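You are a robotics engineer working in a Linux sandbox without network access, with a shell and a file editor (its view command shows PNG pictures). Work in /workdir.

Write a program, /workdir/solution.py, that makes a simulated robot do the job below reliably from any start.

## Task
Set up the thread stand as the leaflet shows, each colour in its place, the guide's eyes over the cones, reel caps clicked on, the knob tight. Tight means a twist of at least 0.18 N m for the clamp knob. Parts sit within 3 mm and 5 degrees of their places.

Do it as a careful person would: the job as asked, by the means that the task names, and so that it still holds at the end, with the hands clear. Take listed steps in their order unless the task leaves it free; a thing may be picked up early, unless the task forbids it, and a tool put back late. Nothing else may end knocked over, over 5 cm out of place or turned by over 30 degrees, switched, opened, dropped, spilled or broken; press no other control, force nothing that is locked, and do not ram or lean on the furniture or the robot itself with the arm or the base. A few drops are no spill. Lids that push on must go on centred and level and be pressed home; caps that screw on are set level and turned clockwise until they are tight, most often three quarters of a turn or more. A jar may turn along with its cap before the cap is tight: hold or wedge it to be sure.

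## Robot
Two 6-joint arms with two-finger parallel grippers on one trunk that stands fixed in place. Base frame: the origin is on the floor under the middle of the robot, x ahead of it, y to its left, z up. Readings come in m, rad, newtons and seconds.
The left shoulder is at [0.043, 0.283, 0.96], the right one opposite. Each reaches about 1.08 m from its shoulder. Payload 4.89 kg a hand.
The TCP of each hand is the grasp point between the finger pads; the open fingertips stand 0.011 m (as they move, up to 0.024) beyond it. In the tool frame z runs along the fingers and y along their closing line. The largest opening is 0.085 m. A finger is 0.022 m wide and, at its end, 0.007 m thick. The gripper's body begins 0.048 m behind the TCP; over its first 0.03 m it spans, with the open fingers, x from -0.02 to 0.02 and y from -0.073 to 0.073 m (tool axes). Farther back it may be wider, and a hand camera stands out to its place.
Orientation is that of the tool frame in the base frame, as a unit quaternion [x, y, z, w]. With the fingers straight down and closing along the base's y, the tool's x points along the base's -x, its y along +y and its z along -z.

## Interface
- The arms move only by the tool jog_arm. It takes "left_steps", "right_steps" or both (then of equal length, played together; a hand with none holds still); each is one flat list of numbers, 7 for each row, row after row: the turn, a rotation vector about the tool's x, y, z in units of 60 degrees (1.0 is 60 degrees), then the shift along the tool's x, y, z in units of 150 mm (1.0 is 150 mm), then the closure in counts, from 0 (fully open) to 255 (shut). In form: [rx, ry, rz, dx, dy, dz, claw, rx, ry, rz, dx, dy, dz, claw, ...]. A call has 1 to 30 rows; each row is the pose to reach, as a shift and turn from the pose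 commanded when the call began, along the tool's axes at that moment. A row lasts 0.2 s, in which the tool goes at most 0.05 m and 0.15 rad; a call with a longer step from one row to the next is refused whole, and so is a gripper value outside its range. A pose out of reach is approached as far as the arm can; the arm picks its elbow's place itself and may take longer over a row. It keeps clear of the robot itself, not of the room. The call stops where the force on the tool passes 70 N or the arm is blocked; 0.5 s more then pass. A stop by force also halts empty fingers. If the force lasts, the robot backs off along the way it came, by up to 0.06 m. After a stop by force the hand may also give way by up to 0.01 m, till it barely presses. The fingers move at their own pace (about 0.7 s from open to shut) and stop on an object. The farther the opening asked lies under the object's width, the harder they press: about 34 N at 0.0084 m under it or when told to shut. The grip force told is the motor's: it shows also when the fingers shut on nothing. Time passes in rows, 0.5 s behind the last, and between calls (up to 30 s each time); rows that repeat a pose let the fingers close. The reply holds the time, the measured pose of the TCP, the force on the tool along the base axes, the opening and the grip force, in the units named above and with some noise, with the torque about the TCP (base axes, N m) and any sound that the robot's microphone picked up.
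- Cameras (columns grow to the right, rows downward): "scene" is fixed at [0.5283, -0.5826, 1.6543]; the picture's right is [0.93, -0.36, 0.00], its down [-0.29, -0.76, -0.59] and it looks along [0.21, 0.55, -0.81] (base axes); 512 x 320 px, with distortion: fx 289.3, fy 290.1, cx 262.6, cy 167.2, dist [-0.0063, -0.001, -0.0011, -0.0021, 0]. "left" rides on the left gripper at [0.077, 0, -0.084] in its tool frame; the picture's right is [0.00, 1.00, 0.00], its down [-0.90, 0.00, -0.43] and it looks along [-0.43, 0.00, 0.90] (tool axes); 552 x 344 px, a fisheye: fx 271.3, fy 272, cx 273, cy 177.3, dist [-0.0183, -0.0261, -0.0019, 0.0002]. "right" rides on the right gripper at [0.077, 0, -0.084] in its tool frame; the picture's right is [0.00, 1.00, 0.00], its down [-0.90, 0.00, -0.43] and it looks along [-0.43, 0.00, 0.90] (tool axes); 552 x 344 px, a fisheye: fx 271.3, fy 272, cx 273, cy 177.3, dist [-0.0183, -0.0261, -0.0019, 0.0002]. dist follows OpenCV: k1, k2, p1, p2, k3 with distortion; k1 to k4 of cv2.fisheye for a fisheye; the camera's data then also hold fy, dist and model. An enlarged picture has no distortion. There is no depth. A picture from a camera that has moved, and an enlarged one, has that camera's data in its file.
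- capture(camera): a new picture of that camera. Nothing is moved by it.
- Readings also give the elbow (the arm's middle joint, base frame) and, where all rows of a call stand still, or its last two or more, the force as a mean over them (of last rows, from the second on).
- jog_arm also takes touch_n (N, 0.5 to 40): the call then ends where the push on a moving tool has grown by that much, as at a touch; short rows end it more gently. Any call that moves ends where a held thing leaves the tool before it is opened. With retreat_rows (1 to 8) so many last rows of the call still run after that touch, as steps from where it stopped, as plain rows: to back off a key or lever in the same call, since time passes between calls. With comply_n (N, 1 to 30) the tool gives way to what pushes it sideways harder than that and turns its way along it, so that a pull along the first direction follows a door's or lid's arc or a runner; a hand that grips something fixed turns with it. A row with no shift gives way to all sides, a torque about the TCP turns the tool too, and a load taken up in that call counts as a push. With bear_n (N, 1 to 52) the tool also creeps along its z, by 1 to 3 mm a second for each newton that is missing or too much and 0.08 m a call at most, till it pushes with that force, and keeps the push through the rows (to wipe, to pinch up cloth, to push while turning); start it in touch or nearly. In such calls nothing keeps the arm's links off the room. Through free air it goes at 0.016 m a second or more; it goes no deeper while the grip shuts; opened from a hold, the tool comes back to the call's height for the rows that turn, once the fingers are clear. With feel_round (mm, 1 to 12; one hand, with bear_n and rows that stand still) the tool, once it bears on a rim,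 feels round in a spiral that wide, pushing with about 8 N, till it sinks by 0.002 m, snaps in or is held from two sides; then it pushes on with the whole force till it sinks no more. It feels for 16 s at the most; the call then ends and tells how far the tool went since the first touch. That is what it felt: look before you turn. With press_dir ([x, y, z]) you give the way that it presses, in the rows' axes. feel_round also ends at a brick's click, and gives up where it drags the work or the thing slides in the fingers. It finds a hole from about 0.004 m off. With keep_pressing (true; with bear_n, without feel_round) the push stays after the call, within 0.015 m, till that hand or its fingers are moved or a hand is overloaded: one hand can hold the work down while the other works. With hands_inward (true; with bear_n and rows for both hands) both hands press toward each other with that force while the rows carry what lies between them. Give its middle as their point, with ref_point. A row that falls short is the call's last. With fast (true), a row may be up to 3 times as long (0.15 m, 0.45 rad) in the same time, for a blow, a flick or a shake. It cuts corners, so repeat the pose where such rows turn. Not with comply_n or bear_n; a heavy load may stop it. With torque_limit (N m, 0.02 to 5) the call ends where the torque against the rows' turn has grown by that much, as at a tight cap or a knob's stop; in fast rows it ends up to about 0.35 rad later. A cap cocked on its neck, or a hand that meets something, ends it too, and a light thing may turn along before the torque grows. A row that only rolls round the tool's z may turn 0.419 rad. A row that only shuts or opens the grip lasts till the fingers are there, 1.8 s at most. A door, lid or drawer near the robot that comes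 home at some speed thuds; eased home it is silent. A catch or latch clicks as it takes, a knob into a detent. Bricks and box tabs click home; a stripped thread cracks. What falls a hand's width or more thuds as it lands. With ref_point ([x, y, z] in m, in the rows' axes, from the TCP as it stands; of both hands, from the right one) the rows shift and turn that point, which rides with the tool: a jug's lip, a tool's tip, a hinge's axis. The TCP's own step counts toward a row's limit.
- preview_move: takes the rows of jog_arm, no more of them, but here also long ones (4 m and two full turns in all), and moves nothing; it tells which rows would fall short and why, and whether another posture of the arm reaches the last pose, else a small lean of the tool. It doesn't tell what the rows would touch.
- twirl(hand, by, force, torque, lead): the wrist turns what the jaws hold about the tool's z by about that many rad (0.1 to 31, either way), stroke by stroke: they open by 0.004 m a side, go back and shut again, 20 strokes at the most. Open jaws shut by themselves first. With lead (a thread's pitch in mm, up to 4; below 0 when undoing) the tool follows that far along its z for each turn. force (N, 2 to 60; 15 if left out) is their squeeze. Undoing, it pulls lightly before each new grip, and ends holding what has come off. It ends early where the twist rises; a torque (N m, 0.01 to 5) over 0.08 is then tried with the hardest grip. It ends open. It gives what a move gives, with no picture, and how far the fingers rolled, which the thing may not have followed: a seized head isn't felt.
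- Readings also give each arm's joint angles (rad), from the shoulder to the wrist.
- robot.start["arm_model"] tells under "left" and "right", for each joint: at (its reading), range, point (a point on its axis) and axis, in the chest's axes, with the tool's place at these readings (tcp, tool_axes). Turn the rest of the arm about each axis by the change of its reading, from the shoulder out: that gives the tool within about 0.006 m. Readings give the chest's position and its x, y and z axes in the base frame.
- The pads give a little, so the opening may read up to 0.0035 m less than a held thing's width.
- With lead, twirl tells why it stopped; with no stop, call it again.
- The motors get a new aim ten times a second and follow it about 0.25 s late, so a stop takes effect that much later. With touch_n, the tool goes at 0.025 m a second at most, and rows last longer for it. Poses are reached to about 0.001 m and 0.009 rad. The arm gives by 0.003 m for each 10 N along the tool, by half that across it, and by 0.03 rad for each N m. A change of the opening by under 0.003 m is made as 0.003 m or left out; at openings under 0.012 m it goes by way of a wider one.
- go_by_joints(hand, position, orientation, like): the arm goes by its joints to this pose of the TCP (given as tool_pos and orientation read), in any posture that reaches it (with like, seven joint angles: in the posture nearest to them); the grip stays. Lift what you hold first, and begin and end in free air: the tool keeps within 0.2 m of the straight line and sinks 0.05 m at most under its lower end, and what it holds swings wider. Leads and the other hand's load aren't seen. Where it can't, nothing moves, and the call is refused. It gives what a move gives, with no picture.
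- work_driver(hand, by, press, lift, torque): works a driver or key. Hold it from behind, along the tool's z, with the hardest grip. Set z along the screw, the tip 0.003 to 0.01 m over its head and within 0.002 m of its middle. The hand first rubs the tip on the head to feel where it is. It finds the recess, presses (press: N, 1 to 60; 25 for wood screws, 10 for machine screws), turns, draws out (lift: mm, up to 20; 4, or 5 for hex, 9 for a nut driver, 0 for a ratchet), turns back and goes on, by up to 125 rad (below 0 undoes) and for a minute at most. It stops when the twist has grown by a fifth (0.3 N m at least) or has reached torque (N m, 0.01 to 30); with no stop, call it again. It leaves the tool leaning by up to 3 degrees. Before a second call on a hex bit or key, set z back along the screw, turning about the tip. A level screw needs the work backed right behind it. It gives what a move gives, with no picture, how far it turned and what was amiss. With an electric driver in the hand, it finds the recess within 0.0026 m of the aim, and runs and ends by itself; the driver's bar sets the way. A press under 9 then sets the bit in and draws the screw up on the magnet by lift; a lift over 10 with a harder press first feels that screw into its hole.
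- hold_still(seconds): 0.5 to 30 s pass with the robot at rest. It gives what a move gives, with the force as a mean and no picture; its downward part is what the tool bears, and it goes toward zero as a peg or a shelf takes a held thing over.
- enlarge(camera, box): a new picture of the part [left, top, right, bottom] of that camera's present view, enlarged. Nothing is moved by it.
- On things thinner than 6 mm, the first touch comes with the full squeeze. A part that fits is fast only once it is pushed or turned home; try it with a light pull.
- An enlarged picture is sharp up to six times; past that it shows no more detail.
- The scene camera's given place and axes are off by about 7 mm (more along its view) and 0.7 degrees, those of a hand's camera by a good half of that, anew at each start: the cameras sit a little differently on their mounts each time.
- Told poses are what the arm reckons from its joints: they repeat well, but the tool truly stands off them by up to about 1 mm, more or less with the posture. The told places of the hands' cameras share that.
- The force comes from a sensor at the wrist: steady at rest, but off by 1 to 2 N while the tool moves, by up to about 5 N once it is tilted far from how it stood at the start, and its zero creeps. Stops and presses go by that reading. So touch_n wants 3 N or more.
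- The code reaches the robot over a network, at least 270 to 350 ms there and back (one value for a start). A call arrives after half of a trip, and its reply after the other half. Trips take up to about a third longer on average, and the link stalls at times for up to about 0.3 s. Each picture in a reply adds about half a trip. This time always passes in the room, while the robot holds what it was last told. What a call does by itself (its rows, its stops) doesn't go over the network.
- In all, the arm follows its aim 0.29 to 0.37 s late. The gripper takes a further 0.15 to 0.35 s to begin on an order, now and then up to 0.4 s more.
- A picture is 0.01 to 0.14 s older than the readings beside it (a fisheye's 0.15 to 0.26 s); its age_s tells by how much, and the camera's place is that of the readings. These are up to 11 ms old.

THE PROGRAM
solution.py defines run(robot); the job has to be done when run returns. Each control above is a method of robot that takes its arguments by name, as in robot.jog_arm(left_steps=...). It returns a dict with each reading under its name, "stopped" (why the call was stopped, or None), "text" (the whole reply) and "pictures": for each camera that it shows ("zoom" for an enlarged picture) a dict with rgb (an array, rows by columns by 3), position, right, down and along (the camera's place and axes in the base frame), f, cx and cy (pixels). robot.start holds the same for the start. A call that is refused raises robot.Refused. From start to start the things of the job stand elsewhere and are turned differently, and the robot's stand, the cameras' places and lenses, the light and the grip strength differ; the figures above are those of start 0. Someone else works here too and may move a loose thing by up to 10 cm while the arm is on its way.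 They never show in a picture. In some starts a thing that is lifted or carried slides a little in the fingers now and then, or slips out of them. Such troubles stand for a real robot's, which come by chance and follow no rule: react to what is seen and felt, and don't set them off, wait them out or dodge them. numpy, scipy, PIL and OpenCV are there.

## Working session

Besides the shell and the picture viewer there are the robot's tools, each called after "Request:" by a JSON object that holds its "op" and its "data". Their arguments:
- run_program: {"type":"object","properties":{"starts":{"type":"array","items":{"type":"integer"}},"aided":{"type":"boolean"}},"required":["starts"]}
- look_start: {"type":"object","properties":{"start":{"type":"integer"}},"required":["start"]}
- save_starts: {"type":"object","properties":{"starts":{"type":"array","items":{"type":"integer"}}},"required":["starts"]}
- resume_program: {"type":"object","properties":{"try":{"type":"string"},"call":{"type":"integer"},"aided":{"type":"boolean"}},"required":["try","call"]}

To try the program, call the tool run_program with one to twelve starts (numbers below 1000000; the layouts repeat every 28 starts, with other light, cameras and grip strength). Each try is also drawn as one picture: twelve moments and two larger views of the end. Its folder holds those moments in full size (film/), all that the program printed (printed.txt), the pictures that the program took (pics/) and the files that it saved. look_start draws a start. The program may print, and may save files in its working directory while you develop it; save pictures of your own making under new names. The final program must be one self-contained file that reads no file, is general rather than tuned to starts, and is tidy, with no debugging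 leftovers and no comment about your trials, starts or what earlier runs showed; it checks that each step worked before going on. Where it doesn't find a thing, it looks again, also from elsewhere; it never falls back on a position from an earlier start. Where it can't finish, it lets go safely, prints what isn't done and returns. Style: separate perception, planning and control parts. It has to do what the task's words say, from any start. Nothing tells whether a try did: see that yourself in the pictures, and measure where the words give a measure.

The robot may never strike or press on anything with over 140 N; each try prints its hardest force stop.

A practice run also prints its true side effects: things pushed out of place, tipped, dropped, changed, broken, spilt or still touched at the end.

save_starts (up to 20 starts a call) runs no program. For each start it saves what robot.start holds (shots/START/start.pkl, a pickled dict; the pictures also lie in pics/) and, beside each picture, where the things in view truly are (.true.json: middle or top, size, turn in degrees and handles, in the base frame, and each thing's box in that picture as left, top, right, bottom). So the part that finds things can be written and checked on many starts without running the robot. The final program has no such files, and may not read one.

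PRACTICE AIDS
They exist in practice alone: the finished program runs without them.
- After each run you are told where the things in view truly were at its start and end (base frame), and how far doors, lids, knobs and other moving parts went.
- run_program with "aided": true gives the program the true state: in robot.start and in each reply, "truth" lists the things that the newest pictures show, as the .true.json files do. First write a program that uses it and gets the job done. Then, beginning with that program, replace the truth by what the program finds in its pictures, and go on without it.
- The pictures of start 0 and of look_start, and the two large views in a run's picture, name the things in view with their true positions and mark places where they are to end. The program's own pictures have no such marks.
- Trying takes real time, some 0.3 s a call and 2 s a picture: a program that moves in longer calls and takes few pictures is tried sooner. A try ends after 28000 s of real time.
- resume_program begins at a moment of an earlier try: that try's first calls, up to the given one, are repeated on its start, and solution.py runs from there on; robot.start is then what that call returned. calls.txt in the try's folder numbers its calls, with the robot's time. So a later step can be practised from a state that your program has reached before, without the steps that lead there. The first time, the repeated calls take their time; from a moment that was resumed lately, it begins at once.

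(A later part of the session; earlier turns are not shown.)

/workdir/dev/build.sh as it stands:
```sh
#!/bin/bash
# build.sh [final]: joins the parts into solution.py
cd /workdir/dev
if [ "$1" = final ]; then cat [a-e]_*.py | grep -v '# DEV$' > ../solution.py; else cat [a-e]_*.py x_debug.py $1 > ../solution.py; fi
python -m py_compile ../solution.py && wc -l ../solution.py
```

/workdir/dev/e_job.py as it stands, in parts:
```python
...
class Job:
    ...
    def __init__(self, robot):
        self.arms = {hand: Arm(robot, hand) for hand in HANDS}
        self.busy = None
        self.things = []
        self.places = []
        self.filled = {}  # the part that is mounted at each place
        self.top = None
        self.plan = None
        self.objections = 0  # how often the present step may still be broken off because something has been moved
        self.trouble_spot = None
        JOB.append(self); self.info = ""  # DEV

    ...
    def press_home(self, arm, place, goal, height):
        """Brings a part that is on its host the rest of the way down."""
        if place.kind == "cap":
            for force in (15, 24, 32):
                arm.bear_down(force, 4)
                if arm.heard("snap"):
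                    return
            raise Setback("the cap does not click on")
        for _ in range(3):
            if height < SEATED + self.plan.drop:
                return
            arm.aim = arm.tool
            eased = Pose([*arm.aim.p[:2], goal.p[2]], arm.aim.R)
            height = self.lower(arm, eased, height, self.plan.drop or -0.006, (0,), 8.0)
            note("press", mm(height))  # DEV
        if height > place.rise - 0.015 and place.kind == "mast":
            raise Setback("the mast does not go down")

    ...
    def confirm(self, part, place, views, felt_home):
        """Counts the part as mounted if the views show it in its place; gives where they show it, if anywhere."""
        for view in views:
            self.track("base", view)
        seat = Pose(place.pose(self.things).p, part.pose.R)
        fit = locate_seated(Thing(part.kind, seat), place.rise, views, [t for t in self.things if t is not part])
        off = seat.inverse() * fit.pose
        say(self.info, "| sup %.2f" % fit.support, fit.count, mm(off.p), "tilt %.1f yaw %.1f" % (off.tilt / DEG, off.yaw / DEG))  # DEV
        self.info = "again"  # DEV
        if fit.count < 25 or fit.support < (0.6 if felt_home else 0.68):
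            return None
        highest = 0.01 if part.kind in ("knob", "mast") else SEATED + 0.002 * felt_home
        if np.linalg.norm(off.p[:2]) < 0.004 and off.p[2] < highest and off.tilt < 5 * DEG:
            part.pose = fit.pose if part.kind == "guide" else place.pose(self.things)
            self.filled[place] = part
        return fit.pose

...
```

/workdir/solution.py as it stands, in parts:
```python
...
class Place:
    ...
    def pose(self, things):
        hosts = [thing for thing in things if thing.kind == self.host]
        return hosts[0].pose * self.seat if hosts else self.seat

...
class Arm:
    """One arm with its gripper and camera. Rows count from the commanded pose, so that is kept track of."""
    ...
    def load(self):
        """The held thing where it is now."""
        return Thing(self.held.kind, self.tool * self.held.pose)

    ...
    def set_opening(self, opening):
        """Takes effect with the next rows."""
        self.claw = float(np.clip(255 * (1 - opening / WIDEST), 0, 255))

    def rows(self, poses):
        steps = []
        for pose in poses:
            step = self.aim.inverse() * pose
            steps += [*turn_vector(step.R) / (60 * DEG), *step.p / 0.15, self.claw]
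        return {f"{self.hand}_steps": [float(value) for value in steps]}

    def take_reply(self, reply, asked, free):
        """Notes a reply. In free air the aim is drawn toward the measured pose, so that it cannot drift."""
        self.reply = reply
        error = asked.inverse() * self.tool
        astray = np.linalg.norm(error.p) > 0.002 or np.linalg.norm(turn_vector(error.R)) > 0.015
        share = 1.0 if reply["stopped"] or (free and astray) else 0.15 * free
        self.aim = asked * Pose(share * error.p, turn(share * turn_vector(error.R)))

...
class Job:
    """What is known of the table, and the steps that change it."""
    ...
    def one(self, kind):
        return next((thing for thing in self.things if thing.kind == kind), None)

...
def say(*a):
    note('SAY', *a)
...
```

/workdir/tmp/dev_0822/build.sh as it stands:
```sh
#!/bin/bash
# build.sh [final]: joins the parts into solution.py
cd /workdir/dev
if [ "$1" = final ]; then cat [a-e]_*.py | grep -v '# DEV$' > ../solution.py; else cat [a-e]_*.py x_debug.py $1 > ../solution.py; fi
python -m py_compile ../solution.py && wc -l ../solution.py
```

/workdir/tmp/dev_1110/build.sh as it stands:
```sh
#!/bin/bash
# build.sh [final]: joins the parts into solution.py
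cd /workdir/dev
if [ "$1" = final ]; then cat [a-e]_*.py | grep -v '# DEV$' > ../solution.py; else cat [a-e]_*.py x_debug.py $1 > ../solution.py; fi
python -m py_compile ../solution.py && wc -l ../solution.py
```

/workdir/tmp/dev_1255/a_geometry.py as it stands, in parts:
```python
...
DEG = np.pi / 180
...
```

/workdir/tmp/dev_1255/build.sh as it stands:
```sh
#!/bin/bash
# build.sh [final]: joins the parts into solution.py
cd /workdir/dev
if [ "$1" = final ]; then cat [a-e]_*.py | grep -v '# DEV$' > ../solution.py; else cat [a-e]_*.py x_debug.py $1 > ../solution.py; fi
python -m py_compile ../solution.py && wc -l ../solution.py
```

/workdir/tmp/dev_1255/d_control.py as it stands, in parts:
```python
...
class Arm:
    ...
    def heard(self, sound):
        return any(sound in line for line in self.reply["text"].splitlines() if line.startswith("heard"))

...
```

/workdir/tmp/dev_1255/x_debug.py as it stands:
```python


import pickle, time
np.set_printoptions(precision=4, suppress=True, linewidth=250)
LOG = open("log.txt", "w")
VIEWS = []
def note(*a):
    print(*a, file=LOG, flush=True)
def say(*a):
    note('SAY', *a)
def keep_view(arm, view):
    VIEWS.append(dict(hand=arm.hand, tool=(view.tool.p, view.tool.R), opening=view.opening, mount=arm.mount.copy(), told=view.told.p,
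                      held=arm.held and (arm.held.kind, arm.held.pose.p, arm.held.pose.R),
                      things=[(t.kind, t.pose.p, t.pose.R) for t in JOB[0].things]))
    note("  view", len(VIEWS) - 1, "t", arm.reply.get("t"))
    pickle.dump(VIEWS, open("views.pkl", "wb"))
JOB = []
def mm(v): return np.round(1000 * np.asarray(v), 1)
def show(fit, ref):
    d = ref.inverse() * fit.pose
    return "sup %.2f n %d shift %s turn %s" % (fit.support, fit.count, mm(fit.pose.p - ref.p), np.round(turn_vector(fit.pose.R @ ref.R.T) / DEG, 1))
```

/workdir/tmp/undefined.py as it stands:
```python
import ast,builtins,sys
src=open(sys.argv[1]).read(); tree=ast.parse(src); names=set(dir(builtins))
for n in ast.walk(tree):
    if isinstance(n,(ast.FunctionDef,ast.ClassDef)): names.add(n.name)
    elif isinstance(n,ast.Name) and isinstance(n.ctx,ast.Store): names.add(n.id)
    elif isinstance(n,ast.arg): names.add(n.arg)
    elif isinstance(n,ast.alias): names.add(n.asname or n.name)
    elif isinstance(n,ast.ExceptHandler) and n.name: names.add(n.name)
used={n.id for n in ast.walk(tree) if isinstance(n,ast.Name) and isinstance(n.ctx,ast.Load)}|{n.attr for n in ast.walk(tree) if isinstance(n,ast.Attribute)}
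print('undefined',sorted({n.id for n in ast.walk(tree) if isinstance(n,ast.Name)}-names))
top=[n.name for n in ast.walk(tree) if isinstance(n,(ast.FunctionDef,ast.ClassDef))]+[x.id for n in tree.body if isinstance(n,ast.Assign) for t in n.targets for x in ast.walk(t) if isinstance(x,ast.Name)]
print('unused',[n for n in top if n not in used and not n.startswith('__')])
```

```bash
cd /workdir; cat > dev/x_exp17.py <<'E'


_follow, _take, _survey = Arm.follow, Job.take, Job.survey
DROP = {"kinds": None, "share": None, "rng": None}
KINDS = ["holder", "red cone", "blue cone", "green reel", "purple reel", "cap", "cushion", "knob"]
def survey(self):
    _survey(self)
    rng = DROP["rng"] = np.random.default_rng(int(1e6 * abs(self.one("base").pose.p[0])))
    DROP["kinds"] = ["guide"] + [str(k) for k in rng.choice(KINDS, 2, replace=False)]
    print("will drop", DROP["kinds"])
def take(self, plan):
    _take(self, plan)
    if plan.part.kind in DROP["kinds"] and not plan.part.toppled:
        DROP["kinds"].remove(plan.part.kind)
        DROP["share"] = DROP["rng"].uniform(0.1, 0.95)
def follow(self, poses, free=True, **options):
    if self.held and DROP["share"] is not None and len(poses) > 5:
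        share, DROP["share"] = DROP["share"], None
        cut = max(1, int(share * len(poses)))
        if cut > 20:
            _follow(self, poses[:cut - 10], free)
            poses, cut = poses[cut - 10:], 10
        steps = self.rows(poses[:cut])[f"{self.hand}_steps"]
        self.set_opening(self.opening + 0.012)
        rest = poses[cut:cut + 3]
        steps += self.rows(rest)[f"{self.hand}_steps"]
        try:
            self.take_reply(self.robot.jog_arm(**{f"{self.hand}_steps": steps}), rest[-1], True)
        except self.robot.Refused:
            pass
        say("DROP", self.held.kind, "share %.2f" % share, self.load.pose.p)
        _follow(self, [self.aim] * 3, False)
        self.set_opening(0); _follow(self, [self.aim], False)
        return "dropped on purpose"
    return _follow(self, poses, free, **options)
Arm.follow, Job.take, Job.survey = follow, take, survey
E
dev/build.sh x_exp17.py; python tmp/undefined.py solution.py
```

```text
2584 ../solution.py
undefined []
unused ['run']
```

Request:
{"op": "run_program", "data": {"starts": [23,25,26,27,1,7,10,12,17]}}

```text
start 23: the program ran to its end; ended at 737 s after 282 calls; force stops 0; side effects: none; picture: runs/039_start23/film.png
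truly, at the start (base frame, m): thread stand base middle [0.815, -0.08, 0.782], turned -90.0 degrees; cone holder middle [1.018, 0.103, 0.765], turned -86.0 degrees; cone holder middle [0.726, 0.442, 0.765], turned 10.0 degrees; cone holder middle [0.661, 0.133, 0.765], turned -131.0 degrees; red overlock cone middle [0.76, 0.214, 0.796], turned 127.0 degrees; yellow overlock cone middle [0.867, 0.287, 0.796], turned -157.0 degrees; blue overlock cone middle [0.863, 0.138, 0.796], turned -9.0 degrees; green cotton reel middle [0.732, -0.286, 0.767], turned 74.0 degrees; purple cotton reel middle [0.906, -0.262, 0.767], turned -152.0 degrees; pin cushion middle [0.633, -0.455, 0.758], turned -45.0 degrees; guide mast middle [0.887, -0.372, 0.849], turned -97.0 degrees; thread guide middle [0.657, -0.05, 0.747], turned -107.0 degrees; reel cap middle [0.656, -0.232, 0.748], turned 94.0 degrees; reel cap middle [0.658, -0.353, 0.748], turned 162.0 degrees; clamp knob middle [0.851, -0.262, 0.752], turned -164.0 degrees; mast block middle [0.887, -0.372, 0.756], turned -97.0 degrees
truly, at the end (base frame, m): thread stand base middle [0.815, -0.08, 0.782], turned -90.0 degrees; cone holder middle [0.823, -0.17, 0.779], turned -66.0 degrees; cone holder middle [0.822, 0.01, 0.779], turned -20.0 degrees; cone holder middle [0.823, -0.08, 0.779], turned 58.0 degrees; red overlock cone middle [0.823, 0.01, 0.814], turned 117.0 degrees; yellow overlock cone middle [0.823, -0.079, 0.814], turned -177.0 degrees; blue overlock cone middle [0.823, -0.17, 0.814], turned -30.0 degrees; green cotton reel middle [0.763, 0.02, 0.781], turned 44.0 degrees; purple cotton reel middle [0.763, -0.035, 0.781], turned -152.0 degrees; pin cushion middle [0.792, -0.132, 0.772], turned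 -40.0 degrees; guide mast middle [0.873, -0.08, 0.857], turned -89.0 degrees; thread guide middle [0.657, -0.05, 0.747], turned -107.0 degrees; reel cap middle [0.763, 0.02, 0.817], turned 114.0 degrees; reel cap middle [0.763, -0.035, 0.817], turned 162.0 degrees; clamp knob middle [0.851, -0.262, 0.752], turned -164.0 degrees
will drop ['guide', 'cushion', 'blue cone']
holder: something has been moved
holder: something has been moved
blue cone: the left arm was stopped: dropped on purpose
cushion: the right arm was stopped: dropped on purpose
Stopped: the cushion is not to be found. Not done: fit the cushion, fit the guide, fit the knob, tighten the knob, straighten the guide.

start 25: the program ran to its end; ended at 1580 s after 605 calls; force stops 0; side effects: none; picture: runs/039_start25/film.png
truly, at the start (base frame, m): thread stand base middle [0.797, -0.039, 0.782], turned -91.0 degrees; cone holder middle [0.927, 0.214, 0.765], turned 15.0 degrees; cone holder middle [0.75, 0.431, 0.765], turned 89.0 degrees; cone holder middle [0.977, 0.417, 0.765], turned -138.0 degrees; red overlock cone middle [0.705, 0.23, 0.796], turned 80.0 degrees; yellow overlock cone middle [0.997, 0.127, 0.796], turned -14.0 degrees; blue overlock cone middle [0.818, 0.184, 0.796], turned -52.0 degrees; green cotton reel middle [0.77, -0.553, 0.767], turned 134.0 degrees; purple cotton reel middle [0.784, -0.405, 0.767], turned 85.0 degrees; pin cushion middle [0.999, -0.442, 0.758], turned -85.0 degrees; guide mast middle [0.75, -0.298, 0.849], turned -59.0 degrees; thread guide middle [0.63, -0.091, 0.747], turned -87.0 degrees; reel cap middle [0.774, -0.487, 0.748], turned 138.0 degrees; reel cap middle [0.636, -0.362, 0.748], turned -21.0 degrees; clamp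 knob middle [0.644, -0.248, 0.752], turned 12.0 degrees; mast block middle [0.75, -0.298, 0.756], turned -59.0 degrees
truly, at the end (base frame, m): thread stand base middle [0.797, -0.039, 0.782], turned -91.0 degrees; cone holder middle [0.805, -0.04, 0.779], turned 114.0 degrees; cone holder middle [0.807, 0.05, 0.779], turned 58.0 degrees; cone holder middle [0.804, -0.13, 0.779], turned -169.0 degrees; red overlock cone middle [0.808, 0.05, 0.814], turned 69.0 degrees; yellow overlock cone middle [0.806, -0.041, 0.814], turned 63.0 degrees; blue overlock cone middle [0.804, -0.13, 0.814], turned -83.0 degrees; green cotton reel middle [0.747, 0.061, 0.781], turned 123.0 degrees; purple cotton reel middle [0.745, 0.006, 0.781], turned -143.0 degrees; pin cushion middle [0.745, -0.124, 0.772], turned -77.0 degrees; guide mast middle [0.855, -0.04, 0.857], turned 89.0 degrees; thread guide middle [0.831, -0.039, 0.941], turned -91.0 degrees; reel cap middle [0.747, 0.061, 0.817], turned 150.0 degrees; reel cap middle [0.746, 0.006, 0.817], turned 144.0 degrees; clamp knob middle [0.855, -0.04, 0.96], turned 28.0 degrees
will drop ['guide', 'cap', 'purple reel']
yellow cone: something has been moved
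yellow cone: something has been moved
yellow cone: the left arm was stopped: stopped in row 15 (left hand): the held thing left the tool; the commanded pose is now the measured one
yellow cone: the right arm was stopped: stopped in row 5 (right hand): the held thing left the tool; the commanded pose is now the measured one
purple reel: the right arm was stopped: dropped on purpose
cap: the right arm was stopped: dropped on purpose
guide: the right arm was stopped: dropped on purpose
The thread stand is set up.

start 26: the program ran to its end; ended at 1309 s after 526 calls; force stops 0; side effects: none; picture: runs/039_start26/film.png
truly, at the start (base frame, m): thread stand base middle [0.819, -0.086, 0.782], turned -86.0 degrees; cone holder middle [0.755, 0.337, 0.765], turned -91.0 degrees; cone holder middle [0.665, 0.254, 0.765], turned 72.0 degrees; cone holder middle [0.743, 0.442, 0.765], turned 103.0 degrees; red overlock cone middle [0.796, 0.219, 0.796], turned -149.0 degrees; yellow overlock cone middle [1.011, 0.172, 0.796], turned 33.0 degrees; blue overlock cone middle [0.993, 0.338, 0.796], turned 64.0 degrees; green cotton reel middle [0.673, -0.538, 0.767], turned -43.0 degrees; purple cotton reel middle [0.688, -0.448, 0.767], turned 140.0 degrees; pin cushion middle [0.674, -0.221, 0.758], turned 77.0 degrees; guide mast middle [0.898, -0.296, 0.849], turned -99.0 degrees; thread guide middle [0.654, -0.051, 0.747], turned 104.0 degrees; reel cap middle [0.813, -0.509, 0.748], turned 44.0 degrees; reel cap middle [0.714, -0.303, 0.748], turned -150.0 degrees; clamp knob middle [0.871, -0.396, 0.752], turned -160.0 degrees; mast block middle [0.898, -0.296, 0.756], turned -99.0 degrees
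truly, at the end (base frame, m): thread stand base middle [0.819, -0.086, 0.782], turned -86.0 degrees; cone holder middle [0.834, -0.176, 0.779], turned -118.0 degrees; cone holder middle [0.827, -0.085, 0.779], turned 25.0 degrees; cone holder middle [0.82, 0.004, 0.779], turned 78.0 degrees; red overlock cone middle [0.819, 0.004, 0.814], turned -155.0 degrees; yellow overlock cone middle [0.827, -0.085, 0.814], turned 25.0 degrees; blue overlock cone middle [0.835, -0.176, 0.814], turned -54.0 degrees; green cotton reel middle [0.76, 0.01, 0.781], turned -49.0 degrees; purple cotton reel middle [0.764, -0.045, 0.781], turned 154.0 degrees; pin cushion middle [0.775, -0.175, 0.772], turned 69.0 degrees; guide mast middle [0.876, -0.082, 0.857], turned -83.0 degrees; thread guide middle [0.853, -0.083, 0.941], turned -86.0 degrees; reel cap middle [0.763, -0.045, 0.817], turned 58.0 degrees; reel cap middle [0.759, 0.009, 0.817], turned -156.0 degrees; clamp knob middle [0.876, -0.082, 0.96], turned 175.0 degrees
will drop ['guide', 'knob', 'blue cone']
yellow cone: something has been moved
yellow cone: something has been moved
blue cone: the left arm was stopped: dropped on purpose
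guide: the right arm was stopped: dropped on purpose
knob: the right arm was stopped: dropped on purpose
The thread stand is set up.

start 27: the program ran to its end; ended at 883 s after 344 calls; force stops 0; side effects: none; picture: runs/039_start27/film.png
truly, at the start (base frame, m): thread stand base middle [0.888, -0.041, 0.782], turned -9.0 degrees; cone holder middle [0.772, 0.121, 0.765], turned 138.0 degrees; cone holder middle [1.071, 0.378, 0.765], turned 5.0 degrees; cone holder middle [0.869, 0.283, 0.765], turned 67.0 degrees; red overlock cone middle [0.726, 0.335, 0.796], turned -15.0 degrees; yellow overlock cone middle [0.812, 0.485, 0.796], turned 173.0 degrees; blue overlock cone middle [0.891, 0.161, 0.796], turned -121.0 degrees; green cotton reel middle [0.695, -0.443, 0.767], turned -14.0 degrees; purple cotton reel middle [0.699, -0.182, 0.767], turned 89.0 degrees; pin cushion middle [0.788, -0.431, 0.758], turned 109.0 degrees; guide mast middle [0.8, -0.257, 0.849], turned -121.0 degrees; thread guide middle [0.668, -0.019, 0.747], turned 80.0 degrees; reel cap middle [0.92, -0.353, 0.748], turned -138.0 degrees; reel cap middle [0.99, -0.378, 0.748], turned -137.0 degrees; clamp knob middle [0.707, -0.342, 0.752], turned -80.0 degrees; mast block middle [0.8, -0.257, 0.756], turned -121.0 degrees
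truly, at the end (base frame, m): thread stand base middle [0.888, -0.041, 0.782], turned -9.0 degrees; cone holder middle [0.889, -0.033, 0.779], turned 168.0 degrees; cone holder middle [0.978, -0.047, 0.779], turned -3.0 degrees; cone holder middle [0.8, -0.02, 0.779], turned 68.0 degrees; red overlock cone middle [0.799, -0.021, 0.814], turned -33.0 degrees; yellow overlock cone middle [0.889, -0.033, 0.814], turned 171.0 degrees; blue overlock cone middle [0.978, -0.046, 0.814], turned -130.0 degrees; green cotton reel middle [0.781, -0.077, 0.781], turned 47.0 degrees; purple cotton reel middle [0.835, -0.085, 0.781], turned 159.0 degrees; pin cushion middle [0.964, -0.103, 0.772], turned 179.0 degrees; guide mast middle [0.896, 0.016, 0.857], turned 171.0 degrees; thread guide middle [0.736, 0.025, 0.784], turned 3.0 degrees; reel cap middle [0.781, -0.078, 0.817], turned -74.0 degrees; reel cap middle [0.835, -0.086, 0.817], turned -75.0 degrees; clamp knob middle [0.707, -0.342, 0.752], turned -80.0 degrees
will drop ['guide', 'cap', 'knob']
yellow cone: the left arm was stopped: stopped in row 4 (left hand): the held thing left the tool; the commanded pose is now the measured one
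cap: the right arm was stopped: dropped on purpose
guide: the left arm was stopped: dropped on purpose
Stopped: the guide is not to be found. Not done: fit the guide, fit the knob, tighten the knob, straighten the guide.

start 1: the program ran to its end; ended at 1206 s after 478 calls; force stops 0; side effects: none; picture: runs/039_start1/film.png
truly, at the start (base frame, m): thread stand base middle [0.885, 0.073, 0.782], turned 97.0 degrees; cone holder middle [0.621, 0.248, 0.765], turned 75.0 degrees; cone holder middle [0.711, 0.326, 0.765], turned -150.0 degrees; cone holder middle [0.93, 0.322, 0.765], turned -98.0 degrees; red overlock cone middle [0.779, 0.451, 0.796], turned -22.0 degrees; yellow overlock cone middle [0.883, 0.43, 0.796], turned 147.0 degrees; blue overlock cone middle [0.642, 0.498, 0.796], turned 35.0 degrees; green cotton reel middle [0.814, -0.265, 0.767], turned 126.0 degrees; purple cotton reel middle [0.748, -0.467, 0.767], turned -134.0 degrees; pin cushion middle [0.645, -0.24, 0.758], turned 35.0 degrees; guide mast middle [0.828, -0.165, 0.849], turned -114.0 degrees; thread guide middle [0.665, 0.053, 0.747], turned -62.0 degrees; reel cap middle [0.964, -0.31, 0.748], turned 78.0 degrees; reel cap middle [0.906, -0.302, 0.748], turned -65.0 degrees; clamp knob middle [0.665, -0.329, 0.752], turned -83.0 degrees; mast block middle [0.828, -0.165, 0.756], turned -114.0 degrees
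truly, at the end (base frame, m): thread stand base middle [0.885, 0.073, 0.782], turned 97.0 degrees; cone holder middle [0.889, -0.017, 0.779], turned 32.0 degrees; cone holder middle [0.877, 0.072, 0.779], turned -73.0 degrees; cone holder middle [0.867, 0.162, 0.779], turned -111.0 degrees; red overlock cone middle [0.888, -0.017, 0.814], turned 64.0 degrees; yellow overlock cone middle [0.878, 0.072, 0.814], turned 134.0 degrees; blue overlock cone middle [0.866, 0.162, 0.814], turned 2.0 degrees; green cotton reel middle [0.949, -0.02, 0.781], turned 135.0 degrees; purple cotton reel middle [0.942, 0.035, 0.781], turned -59.0 degrees; pin cushion middle [0.924, 0.164, 0.772], turned 52.0 degrees; guide mast middle [0.828, 0.066, 0.857], turned -80.0 degrees; thread guide middle [0.851, 0.069, 0.941], turned 97.0 degrees; reel cap middle [0.942, 0.035, 0.817], turned 135.0 degrees; reel cap middle [0.949, -0.019, 0.819], turned -58.0 degrees; clamp knob middle [0.828, 0.066, 0.96], turned -79.0 degrees
will drop ['guide', 'red cone', 'cap']
red cone: the left arm was stopped: dropped on purpose
cap: the right arm was stopped: dropped on purpose
guide: the left arm was stopped: dropped on purpose
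The thread stand is set up.

start 7: the program ran to its end; ended at 1141 s after 440 calls; force stops 0; side effects: none; picture: runs/039_start7/film.png
truly, at the start (base frame, m): thread stand base middle [0.798, 0.05, 0.782], turned -87.0 degrees; cone holder middle [0.697, 0.295, 0.765], turned 79.0 degrees; cone holder middle [0.866, 0.457, 0.765], turned 133.0 degrees; cone holder middle [0.674, 0.401, 0.765], turned -107.0 degrees; red overlock cone middle [1.031, 0.382, 0.796], turned -123.0 degrees; yellow overlock cone middle [0.784, 0.333, 0.796], turned -157.0 degrees; blue overlock cone middle [0.957, -0.004, 0.796], turned -13.0 degrees; green cotton reel middle [0.824, -0.346, 0.767], turned 122.0 degrees; purple cotton reel middle [0.604, -0.226, 0.767], turned 41.0 degrees; pin cushion middle [0.955, -0.284, 0.758], turned 137.0 degrees; guide mast middle [0.787, -0.154, 0.849], turned -96.0 degrees; thread guide middle [0.652, -0.076, 0.747], turned 87.0 degrees; reel cap middle [0.767, -0.326, 0.748], turned -178.0 degrees; reel cap middle [0.668, -0.336, 0.748], turned 8.0 degrees; clamp knob middle [0.866, -0.219, 0.752], turned -109.0 degrees; mast block middle [0.787, -0.154, 0.756], turned -96.0 degrees
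truly, at the end (base frame, m): thread stand base middle [0.798, 0.05, 0.782], turned -87.0 degrees; cone holder middle [0.806, 0.051, 0.779], turned -58.0 degrees; cone holder middle [0.8, 0.14, 0.779], turned -123.0 degrees; red overlock cone middle [0.801, 0.14, 0.814], turned -139.0 degrees; yellow overlock cone middle [0.806, 0.052, 0.814], turned 165.0 degrees; blue overlock cone middle [0.81, -0.039, 0.814], turned -32.0 degrees; green cotton reel middle [0.74, 0.147, 0.781], turned 95.0 degrees; purple cotton reel middle [0.744, 0.092, 0.781], turned 83.0 degrees; pin cushion middle [0.752, -0.038, 0.772], turned 140.0 degrees; guide mast middle [0.856, 0.054, 0.857], turned -86.0 degrees; thread guide middle [0.832, 0.052, 0.941], turned -86.0 degrees; reel cap middle [0.74, 0.147, 0.817], turned 136.0 degrees; reel cap middle [0.743, 0.092, 0.817], turned 2.0 degrees; clamp knob middle [0.856, 0.054, 0.96], turned -94.0 degrees
will drop ['guide', 'blue cone', 'cap']
blue cone: the right arm was stopped: dropped on purpose
cap: the right arm was stopped: dropped on purpose
guide: the left arm was stopped: dropped on purpose
The thread stand is set up.

start 10: the program ran to its end; ended at 581 s after 219 calls; force stops 0; side effects: stand reel1 on the floor; picture: runs/039_start10/film.png
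truly, at the start (base frame, m): thread stand base middle [0.786, -0.003, 0.782], turned -91.0 degrees; cone holder middle [0.721, 0.247, 0.765], turned -100.0 degrees; cone holder middle [0.869, 0.403, 0.765], turned 16.0 degrees; cone holder middle [0.636, 0.164, 0.765], turned -92.0 degrees; red overlock cone middle [0.64, 0.314, 0.796], turned -5.0 degrees; yellow overlock cone middle [0.844, 0.227, 0.796], turned 41.0 degrees; blue overlock cone middle [0.778, 0.468, 0.796], turned 47.0 degrees; green cotton reel middle [0.999, -0.423, 0.767], turned 1.0 degrees; purple cotton reel middle [0.646, -0.2, 0.767], turned -126.0 degrees; pin cushion middle [0.692, -0.354, 0.758], turned 116.0 degrees; guide mast middle [0.937, -0.227, 0.849], turned -106.0 degrees; thread guide middle [0.628, -0.033, 0.747], turned -94.0 degrees; reel cap middle [0.815, -0.326, 0.748], turned 158.0 degrees; reel cap middle [0.839, -0.233, 0.748], turned -5.0 degrees; clamp knob middle [0.943, -0.017, 0.752], turned -4.0 degrees; mast block middle [0.937, -0.227, 0.756], turned -106.0 degrees
truly, at the end (base frame, m): thread stand base middle [0.786, -0.003, 0.782], turned -91.0 degrees; cone holder middle [0.792, -0.093, 0.779], turned -123.0 degrees; cone holder middle [0.794, -0.004, 0.779], turned -135.0 degrees; cone holder middle [0.797, 0.086, 0.779], turned -92.0 degrees; red overlock cone middle [0.797, 0.087, 0.814], turned -120.0 degrees; yellow overlock cone middle [0.794, -0.004, 0.814], turned 39.0 degrees; blue overlock cone middle [0.793, -0.093, 0.814], turned 15.0 degrees; green cotton reel middle [0.737, 0.098, 0.781], turned -10.0 degrees; purple cotton reel middle [0.595, -0.276, 0.015], turned 93.0 degrees; pin cushion middle [0.692, -0.354, 0.758], turned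 116.0 degrees; guide mast middle [0.844, -0.004, 0.857], turned -91.0 degrees; thread guide middle [0.628, -0.033, 0.747], turned -94.0 degrees; reel cap middle [0.815, -0.326, 0.748], turned 158.0 degrees; reel cap middle [0.839, -0.233, 0.748], turned -5.0 degrees; clamp knob middle [0.943, -0.017, 0.752], turned -4.0 degrees
will drop ['guide', 'red cone', 'purple reel']
red cone: the left arm was stopped: dropped on purpose
purple reel: the left arm was stopped: dropped on purpose
Stopped: the purple reel is not to be found. Not done: fit the purple reel, fit the cap, fit the cap, fit the cushion, fit the guide, fit the knob, tighten the knob, straighten the guide.

start 12: the program ran to its end; ended at 1258 s after 498 calls; force stops 0; side effects: none; picture: runs/039_start12/film.png
truly, at the start (base frame, m): thread stand base middle [0.792, 0.005, 0.782], turned 89.0 degrees; cone holder middle [0.928, 0.23, 0.765], turned -96.0 degrees; cone holder middle [0.848, 0.413, 0.765], turned -117.0 degrees; cone holder middle [0.632, 0.326, 0.765], turned -127.0 degrees; red overlock cone middle [0.951, 0.02, 0.796], turned -119.0 degrees; yellow overlock cone middle [0.96, 0.326, 0.796], turned 63.0 degrees; blue overlock cone middle [0.785, 0.296, 0.796], turned -151.0 degrees; green cotton reel middle [0.868, -0.326, 0.767], turned -20.0 degrees; purple cotton reel middle [0.688, -0.207, 0.767], turned -106.0 degrees; pin cushion middle [0.961, -0.139, 0.758], turned 102.0 degrees; guide mast middle [0.835, -0.207, 0.849], turned -99.0 degrees; thread guide middle [0.633, 0.019, 0.747], turned 83.0 degrees; reel cap middle [0.933, -0.244, 0.748], turned -45.0 degrees; reel cap middle [0.807, -0.472, 0.748], turned -137.0 degrees; clamp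 knob middle [0.737, -0.397, 0.752], turned -72.0 degrees; mast block middle [0.835, -0.207, 0.756], turned -99.0 degrees
truly, at the end (base frame, m): thread stand base middle [0.791, 0.005, 0.782], turned 89.0 degrees; cone holder middle [0.786, 0.095, 0.779], turned -108.0 degrees; cone holder middle [0.782, -0.084, 0.779], turned -149.0 degrees; cone holder middle [0.783, 0.006, 0.779], turned -89.0 degrees; red overlock cone middle [0.781, -0.085, 0.814], turned -132.0 degrees; yellow overlock cone middle [0.783, 0.005, 0.814], turned -78.0 degrees; blue overlock cone middle [0.787, 0.095, 0.814], turned -163.0 degrees; green cotton reel middle [0.841, -0.096, 0.781], turned -50.0 degrees; purple cotton reel middle [0.842, -0.041, 0.781], turned 54.0 degrees; pin cushion middle [0.844, 0.089, 0.772], turned -20.0 degrees; guide mast middle [0.733, 0.007, 0.857], turned -89.0 degrees; thread guide middle [0.757, 0.006, 0.941], turned -91.0 degrees; reel cap middle [0.842, -0.041, 0.817], turned -47.0 degrees; reel cap middle [0.841, -0.096, 0.817], turned 177.0 degrees; clamp knob middle [0.734, 0.007, 0.96], turned -95.0 degrees
will drop ['guide', 'purple reel', 'cap']
purple reel: the right arm was stopped: dropped on purpose
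cap: the right arm was stopped: dropped on purpose
guide: the right arm was stopped: dropped on purpose
The thread stand is set up.

start 17: the program ran to its end; ended at 1101 s after 343 calls; force stops 0; side effects: none; picture: runs/039_start17/film.png
truly, at the start (base frame, m): thread stand base middle [0.805, 0.003, 0.782], turned -93.0 degrees; cone holder middle [0.751, 0.211, 0.765], turned -41.0 degrees; cone holder middle [0.955, 0.413, 0.765], turned 86.0 degrees; cone holder middle [0.645, 0.338, 0.765], turned -44.0 degrees; red overlock cone middle [0.873, 0.258, 0.796], turned -126.0 degrees; yellow overlock cone middle [0.811, 0.42, 0.796], turned 63.0 degrees; blue overlock cone middle [0.941, 0.117, 0.796], turned 167.0 degrees; green cotton reel middle [0.609, -0.272, 0.767], turned -172.0 degrees; purple cotton reel middle [0.613, -0.114, 0.767], turned 144.0 degrees; pin cushion middle [0.785, -0.187, 0.758], turned -71.0 degrees; guide mast middle [0.899, -0.197, 0.849], turned -89.0 degrees; thread guide middle [0.626, 0.035, 0.747], turned -75.0 degrees; reel cap middle [0.931, -0.406, 0.748], turned 10.0 degrees; reel cap middle [0.817, -0.341, 0.748], turned -147.0 degrees; clamp knob middle [0.669, -0.452, 0.752], turned 29.0 degrees
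truly, at the end (base frame, m): thread stand base middle [0.804, 0.002, 0.782], turned -93.0 degrees; cone holder middle [0.816, 0.092, 0.779], turned -44.0 degrees; cone holder middle [0.808, -0.088, 0.779], turned 52.0 degrees; cone holder middle [0.812, 0.002, 0.779], turned 163.0 degrees; red overlock cone middle [0.816, 0.092, 0.814], turned -138.0 degrees; yellow overlock cone middle [0.812, 0.002, 0.814], turned 50.0 degrees; blue overlock cone middle [0.807, -0.089, 0.814], turned 153.0 degrees; green cotton reel middle [0.757, 0.104, 0.781], turned -166.0 degrees; purple cotton reel middle [0.755, 0.049, 0.781], turned 171.0 degrees; pin cushion middle [0.749, -0.08, 0.772], turned -114.0 degrees; guide mast middle [0.862, 0.0, 0.857], turned -93.0 degrees; thread guide middle [0.691, 0.033, 0.747], turned -94.0 degrees; reel cap middle [0.757, 0.105, 0.819], turned 4.0 degrees; reel cap middle [0.754, 0.05, 0.817], turned -159.0 degrees; clamp knob middle [0.669, -0.452, 0.752], turned 29.0 degrees
will drop ['guide', 'cap', 'red cone']
red cone: the left arm was stopped: dropped on purpose
cap: the right arm was stopped: dropped on purpose
guide: the right arm was stopped: dropped on purpose
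guide: there is no way to bring the guide to its place
guide: there is no way to bring the guide to its place
guide: there is no way to bring the guide to its place
guide: there is no way to bring the guide to its place
guide: there is no way to bring the guide to its place
guide: there is no way to bring the guide to its place
guide: there is no way to bring the guide to its place
guide: there is no way to bring the guide to its place
Stopped: the guide could not be fitted. Not done: fit the guide, fit the knob, tighten the knob, straighten the guide.
```

```bash
cd /workdir; for s in 1 17; do echo "=== $s"; grep -n "SAY cap\|DROP cap\|examined cap\|== cap\|bear_n\|SAY again\|SAY staged cap\|held cap" runs/039_start$s/log.txt | cut -c1-330; done
```

```text
=== 1
166:SAY again | sup 0.31 254 [ -0.3  -0.1 -10.1] tilt 2.0 yaw 0.0
320:SAY again | sup 0.93 180 [ 0.8 -0.3  0.5] tilt 0.4 yaw -0.0
365:== cap right cost 2.7 Grip(width=0.015, floor=0.0037, crossing=0.014, azimuths=None, offset=0.0, cost=0.0, spare=0.016) 0 base
377:SAY DROP cap share 0.94 [ 0.9499 -0.0206  0.8343]
388:SAY again | sup 0.91 90 [0.3 0.2 0.9] tilt 0.1 yaw 0.0
416:== cap right cost 2.7 Grip(width=0.015, floor=0.0037, crossing=0.014, azimuths=None, offset=0.0, cost=0.0, spare=0.016) 0 base
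430:held cap sup 0.87 n 20 shift [-0.2 -0.2  0.1] turn [ 0.1 -0.1  0. ] in tool [ 0.2  0.1 -0.2]
435:  jog right 4 {'bear_n': 15, 'feel_round': 4} stopped in row 4 (right hand): it sank and bears again, or is held from two sides; the commanded pose is now t t 696.4 p [0.9378 0.0275 0.8396] off [ 0.0697 -0.3302 -1.0013] F [1.6 0.1 1.6] M [0.08 0.11 0.07] open 0.0148 ['heard: snap']
440:SAY cap r30 tries 0 h 1.6>0.6 | sup 0.80 38 [-0.4 -0.3  0.1] tilt 0.3 yaw -0.0
=== 17
337:== cap right cost 1.4 Grip(width=0.015, floor=0.0037, crossing=0.014, azimuths=None, offset=0.0, cost=0.0, spare=0.016) 0 base
350:SAY DROP cap share 0.92 [0.7572 0.1053 0.8331]
362:SAY again | sup 0.96 104 [ 1.  -0.4  1.4] tilt 1.1 yaw -0.0
390:== cap right cost 1.4 Grip(width=0.015, floor=0.0037, crossing=0.014, azimuths=None, offset=0.0, cost=0.0, spare=0.016) 0 base
403:held cap sup 1.00 n 12 shift [ 0.1 -0.   0. ] turn [-0. -0.  0.] in tool [-0.1  0.  -0. ]
408:  jog right 4 {'bear_n': 15, 'feel_round': 4} stopped in row 4 (right hand): it sank and bears again, or is held from two sides; the commanded pose is now t t 599.0 p [0.7546 0.0508 0.8384] off [0.8336 0.5731 0.2   ] F [-0.8 -0.1  2.2] M [-0.13 -0.05  0.03] open 0.0148 []
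409:  jog right 4 {'bear_n': 24, 'feel_round': 4} stopped in row 4 (right hand): it sank and bears again, or is held from two sides; the commanded pose is now t t 605.2 p [0.7528 0.0498 0.8371] off [-1.8 -1.  -1.3] F [0.9 1.  0.8] M [-0.24  0.06  0.06] open 0.0148 ['heard: snap']
414:SAY cap r0 tries 0 h 1.3>0.2 | sup 0.94 47 [-0.4  0.4  0.9] tilt 0.2 yaw -0.0
```

```bash
cd /workdir; grep -l "does not click" runs/*/printed.txt; python - <<'E'
p='dev/e_job.py'; s=open(p).read()
s=s.replace('''        self.filled = {}  # the part that is mounted at each place
''','''        self.filled = {}  # the part that is mounted at each place
        self.clicked = set()  # the places at which a cap was heard to click on
''')
s=s.replace('''                if arm.heard("snap"):
                    return
''','''                if arm.heard("snap"):
                    self.clicked.add(place)
                    return
''')
s=s.replace('''        if np.linalg.norm(off.p[:2]) < 0.004 and off.p[2] < highest and off.tilt < 5 * DEG:
''','''        fast = part.kind != "cap" or place in self.clicked
        if fast and np.linalg.norm(off.p[:2]) < 0.004 and off.p[2] < highest and off.tilt < 5 * DEG:
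''')
open(p,'w').write(s)
E
for s in 23 27 17; do echo "=== $s"; awk '/DROP cushion|DROP guide/{f=1} f' runs/039_start$s/log.txt | grep "SAY\|SETBACK\|ways\|  view" | sed 's/np.float..//g' | awk '/  view/{v=$2; next} {print v, $0}' | cut -c1-170 | head -14; done; awk '/DROP guide/{f=1} f' runs/039_start17/log.txt | grep "^    guide" | head -2
```

```text
=== 23
 SAY DROP cushion share 0.65 [ 0.7637 -0.1653  0.8507]
 SETBACK the right arm was stopped: dropped on purpose
67 SAY again | sup 0.60 102 [ 0.1 -1.1 -2.1] tilt 0.8 yaw 0.0
71    ways [(0.0, 0, 180), (0.0, 0, 90), (0.0, 0, 90), (0.0, 0, 90), (0.0, 0, 90), (0.0, 0, 90)] False
71 SAY    examined cushion sup 0.00 0 [1.242  0.25   0.7405] tilt 0
71    ways [(0.0, 0, 180), (0.0, 0, 90), (0.0, 0, 90), (0.0, 0, 90), (0.0, 0, 90), (0.0, 0, 90)] False
71 SAY    examined cushion sup 0.00 0 [ 1.242  -0.494   0.7405] tilt 0
71 SAY    looked round: base 0.88 missing ['cushion']
75 SAY    looked round: base 0.88 missing ['cushion']
79 SAY    looked round: base 0.88 missing ['cushion']
=== 27
 SAY DROP guide share 0.64 [ 0.8374 -0.013   1.0152]
 SETBACK the left arm was stopped: dropped on purpose
78    ways [((0.29), 177, 0), ((0.25), 205, 0)] False
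78 SAY    examined guide sup 0.48 204 [0.705  0.0203 0.7516] tilt 20
78 SAY    looked round: base 0.91 missing ['guide']
84    ways [((0.28), 177, 0), ((0.24), 206, 0)] False
84 SAY    examined guide sup 0.49 204 [0.7061 0.0203 0.7514] tilt 20
84 SAY    looked round: base 0.94 missing ['guide']
90    ways [((0.41), 202, 0), ((0.27), 186, 0)] False
90 SAY    examined guide sup 0.47 207 [0.8272 0.0331 0.7745] tilt 13
92    ways [((0.27), 181, 0), ((0.22), 210, 0)] False
92 SAY    examined guide sup 0.45 204 [0.7037 0.0202 0.7513] tilt 21
92 SAY    looked round: base 0.93 missing ['guide']
=== 17
 SAY DROP guide share 0.53 [0.7903 0.009  0.9553]
 SETBACK the right arm was stopped: dropped on purpose
73    ways [((0.92), 233, 0), ((0.88), 144, 0)] False
73 SAY    examined guide sup 0.92 233 [0.7134 0.031  0.74  ] tilt 0
73 SAY    looked round: base 0.82 missing []
73 SETBACK there is no way to bring the guide to its place
77 SAY    looked round: base 0.83 missing []
77 SETBACK there is no way to bring the guide to its place
81 SAY    looked round: base 0.84 missing []
81 SETBACK there is no way to bring the guide to its place
85 SAY    looked round: base 0.83 missing []
85 SETBACK there is no way to bring the guide to its place
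89 SAY    looked round: base 0.83 missing []
89 SETBACK there is no way to bring the guide to its place
    guide [0.7134 0.031  0.74  ] -94
    guide [0.7132 0.0303 0.74  ] -94
```

```bash
cd /workdir; ls; wc -l dev/*.py; cat dev/build.sh
```

```text
__pycache__
dev
pics
runs
shots
solution.py
start0
tmp
   395 dev/a_geometry.py
   743 dev/b_perception.py
    94 dev/bundle.py
   646 dev/c_planning.py
   141 dev/d_control.py
   605 dev/e_job.py
    58 dev/off.py
    21 dev/x_debug.py
    30 dev/x_exp1.py
    76 dev/x_exp10.py
    29 dev/x_exp11.py
    14 dev/x_exp12.py
    12 dev/x_exp13.py
    11 dev/x_exp14.py
    22 dev/x_exp15.py
    29 dev/x_exp16.py
    36 dev/x_exp17.py
    46 dev/x_exp2.py
    51 dev/x_exp3.py
    34 dev/x_exp4.py
    15 dev/x_exp5.py
    21 dev/x_exp6.py
    35 dev/x_exp7.py
    35 dev/x_exp8.py
    47 dev/x_exp9.py
  3246 total
#!/bin/bash
# build.sh [final]: joins the parts into solution.py
cd /workdir/dev
if [ "$1" = final ]; then cat [a-e]_*.py | grep -v '# DEV$' > ../solution.py; else cat [a-e]_*.py x_debug.py $1 > ../solution.py; fi
python -m py_compile ../solution.py && wc -l ../solution.py
```

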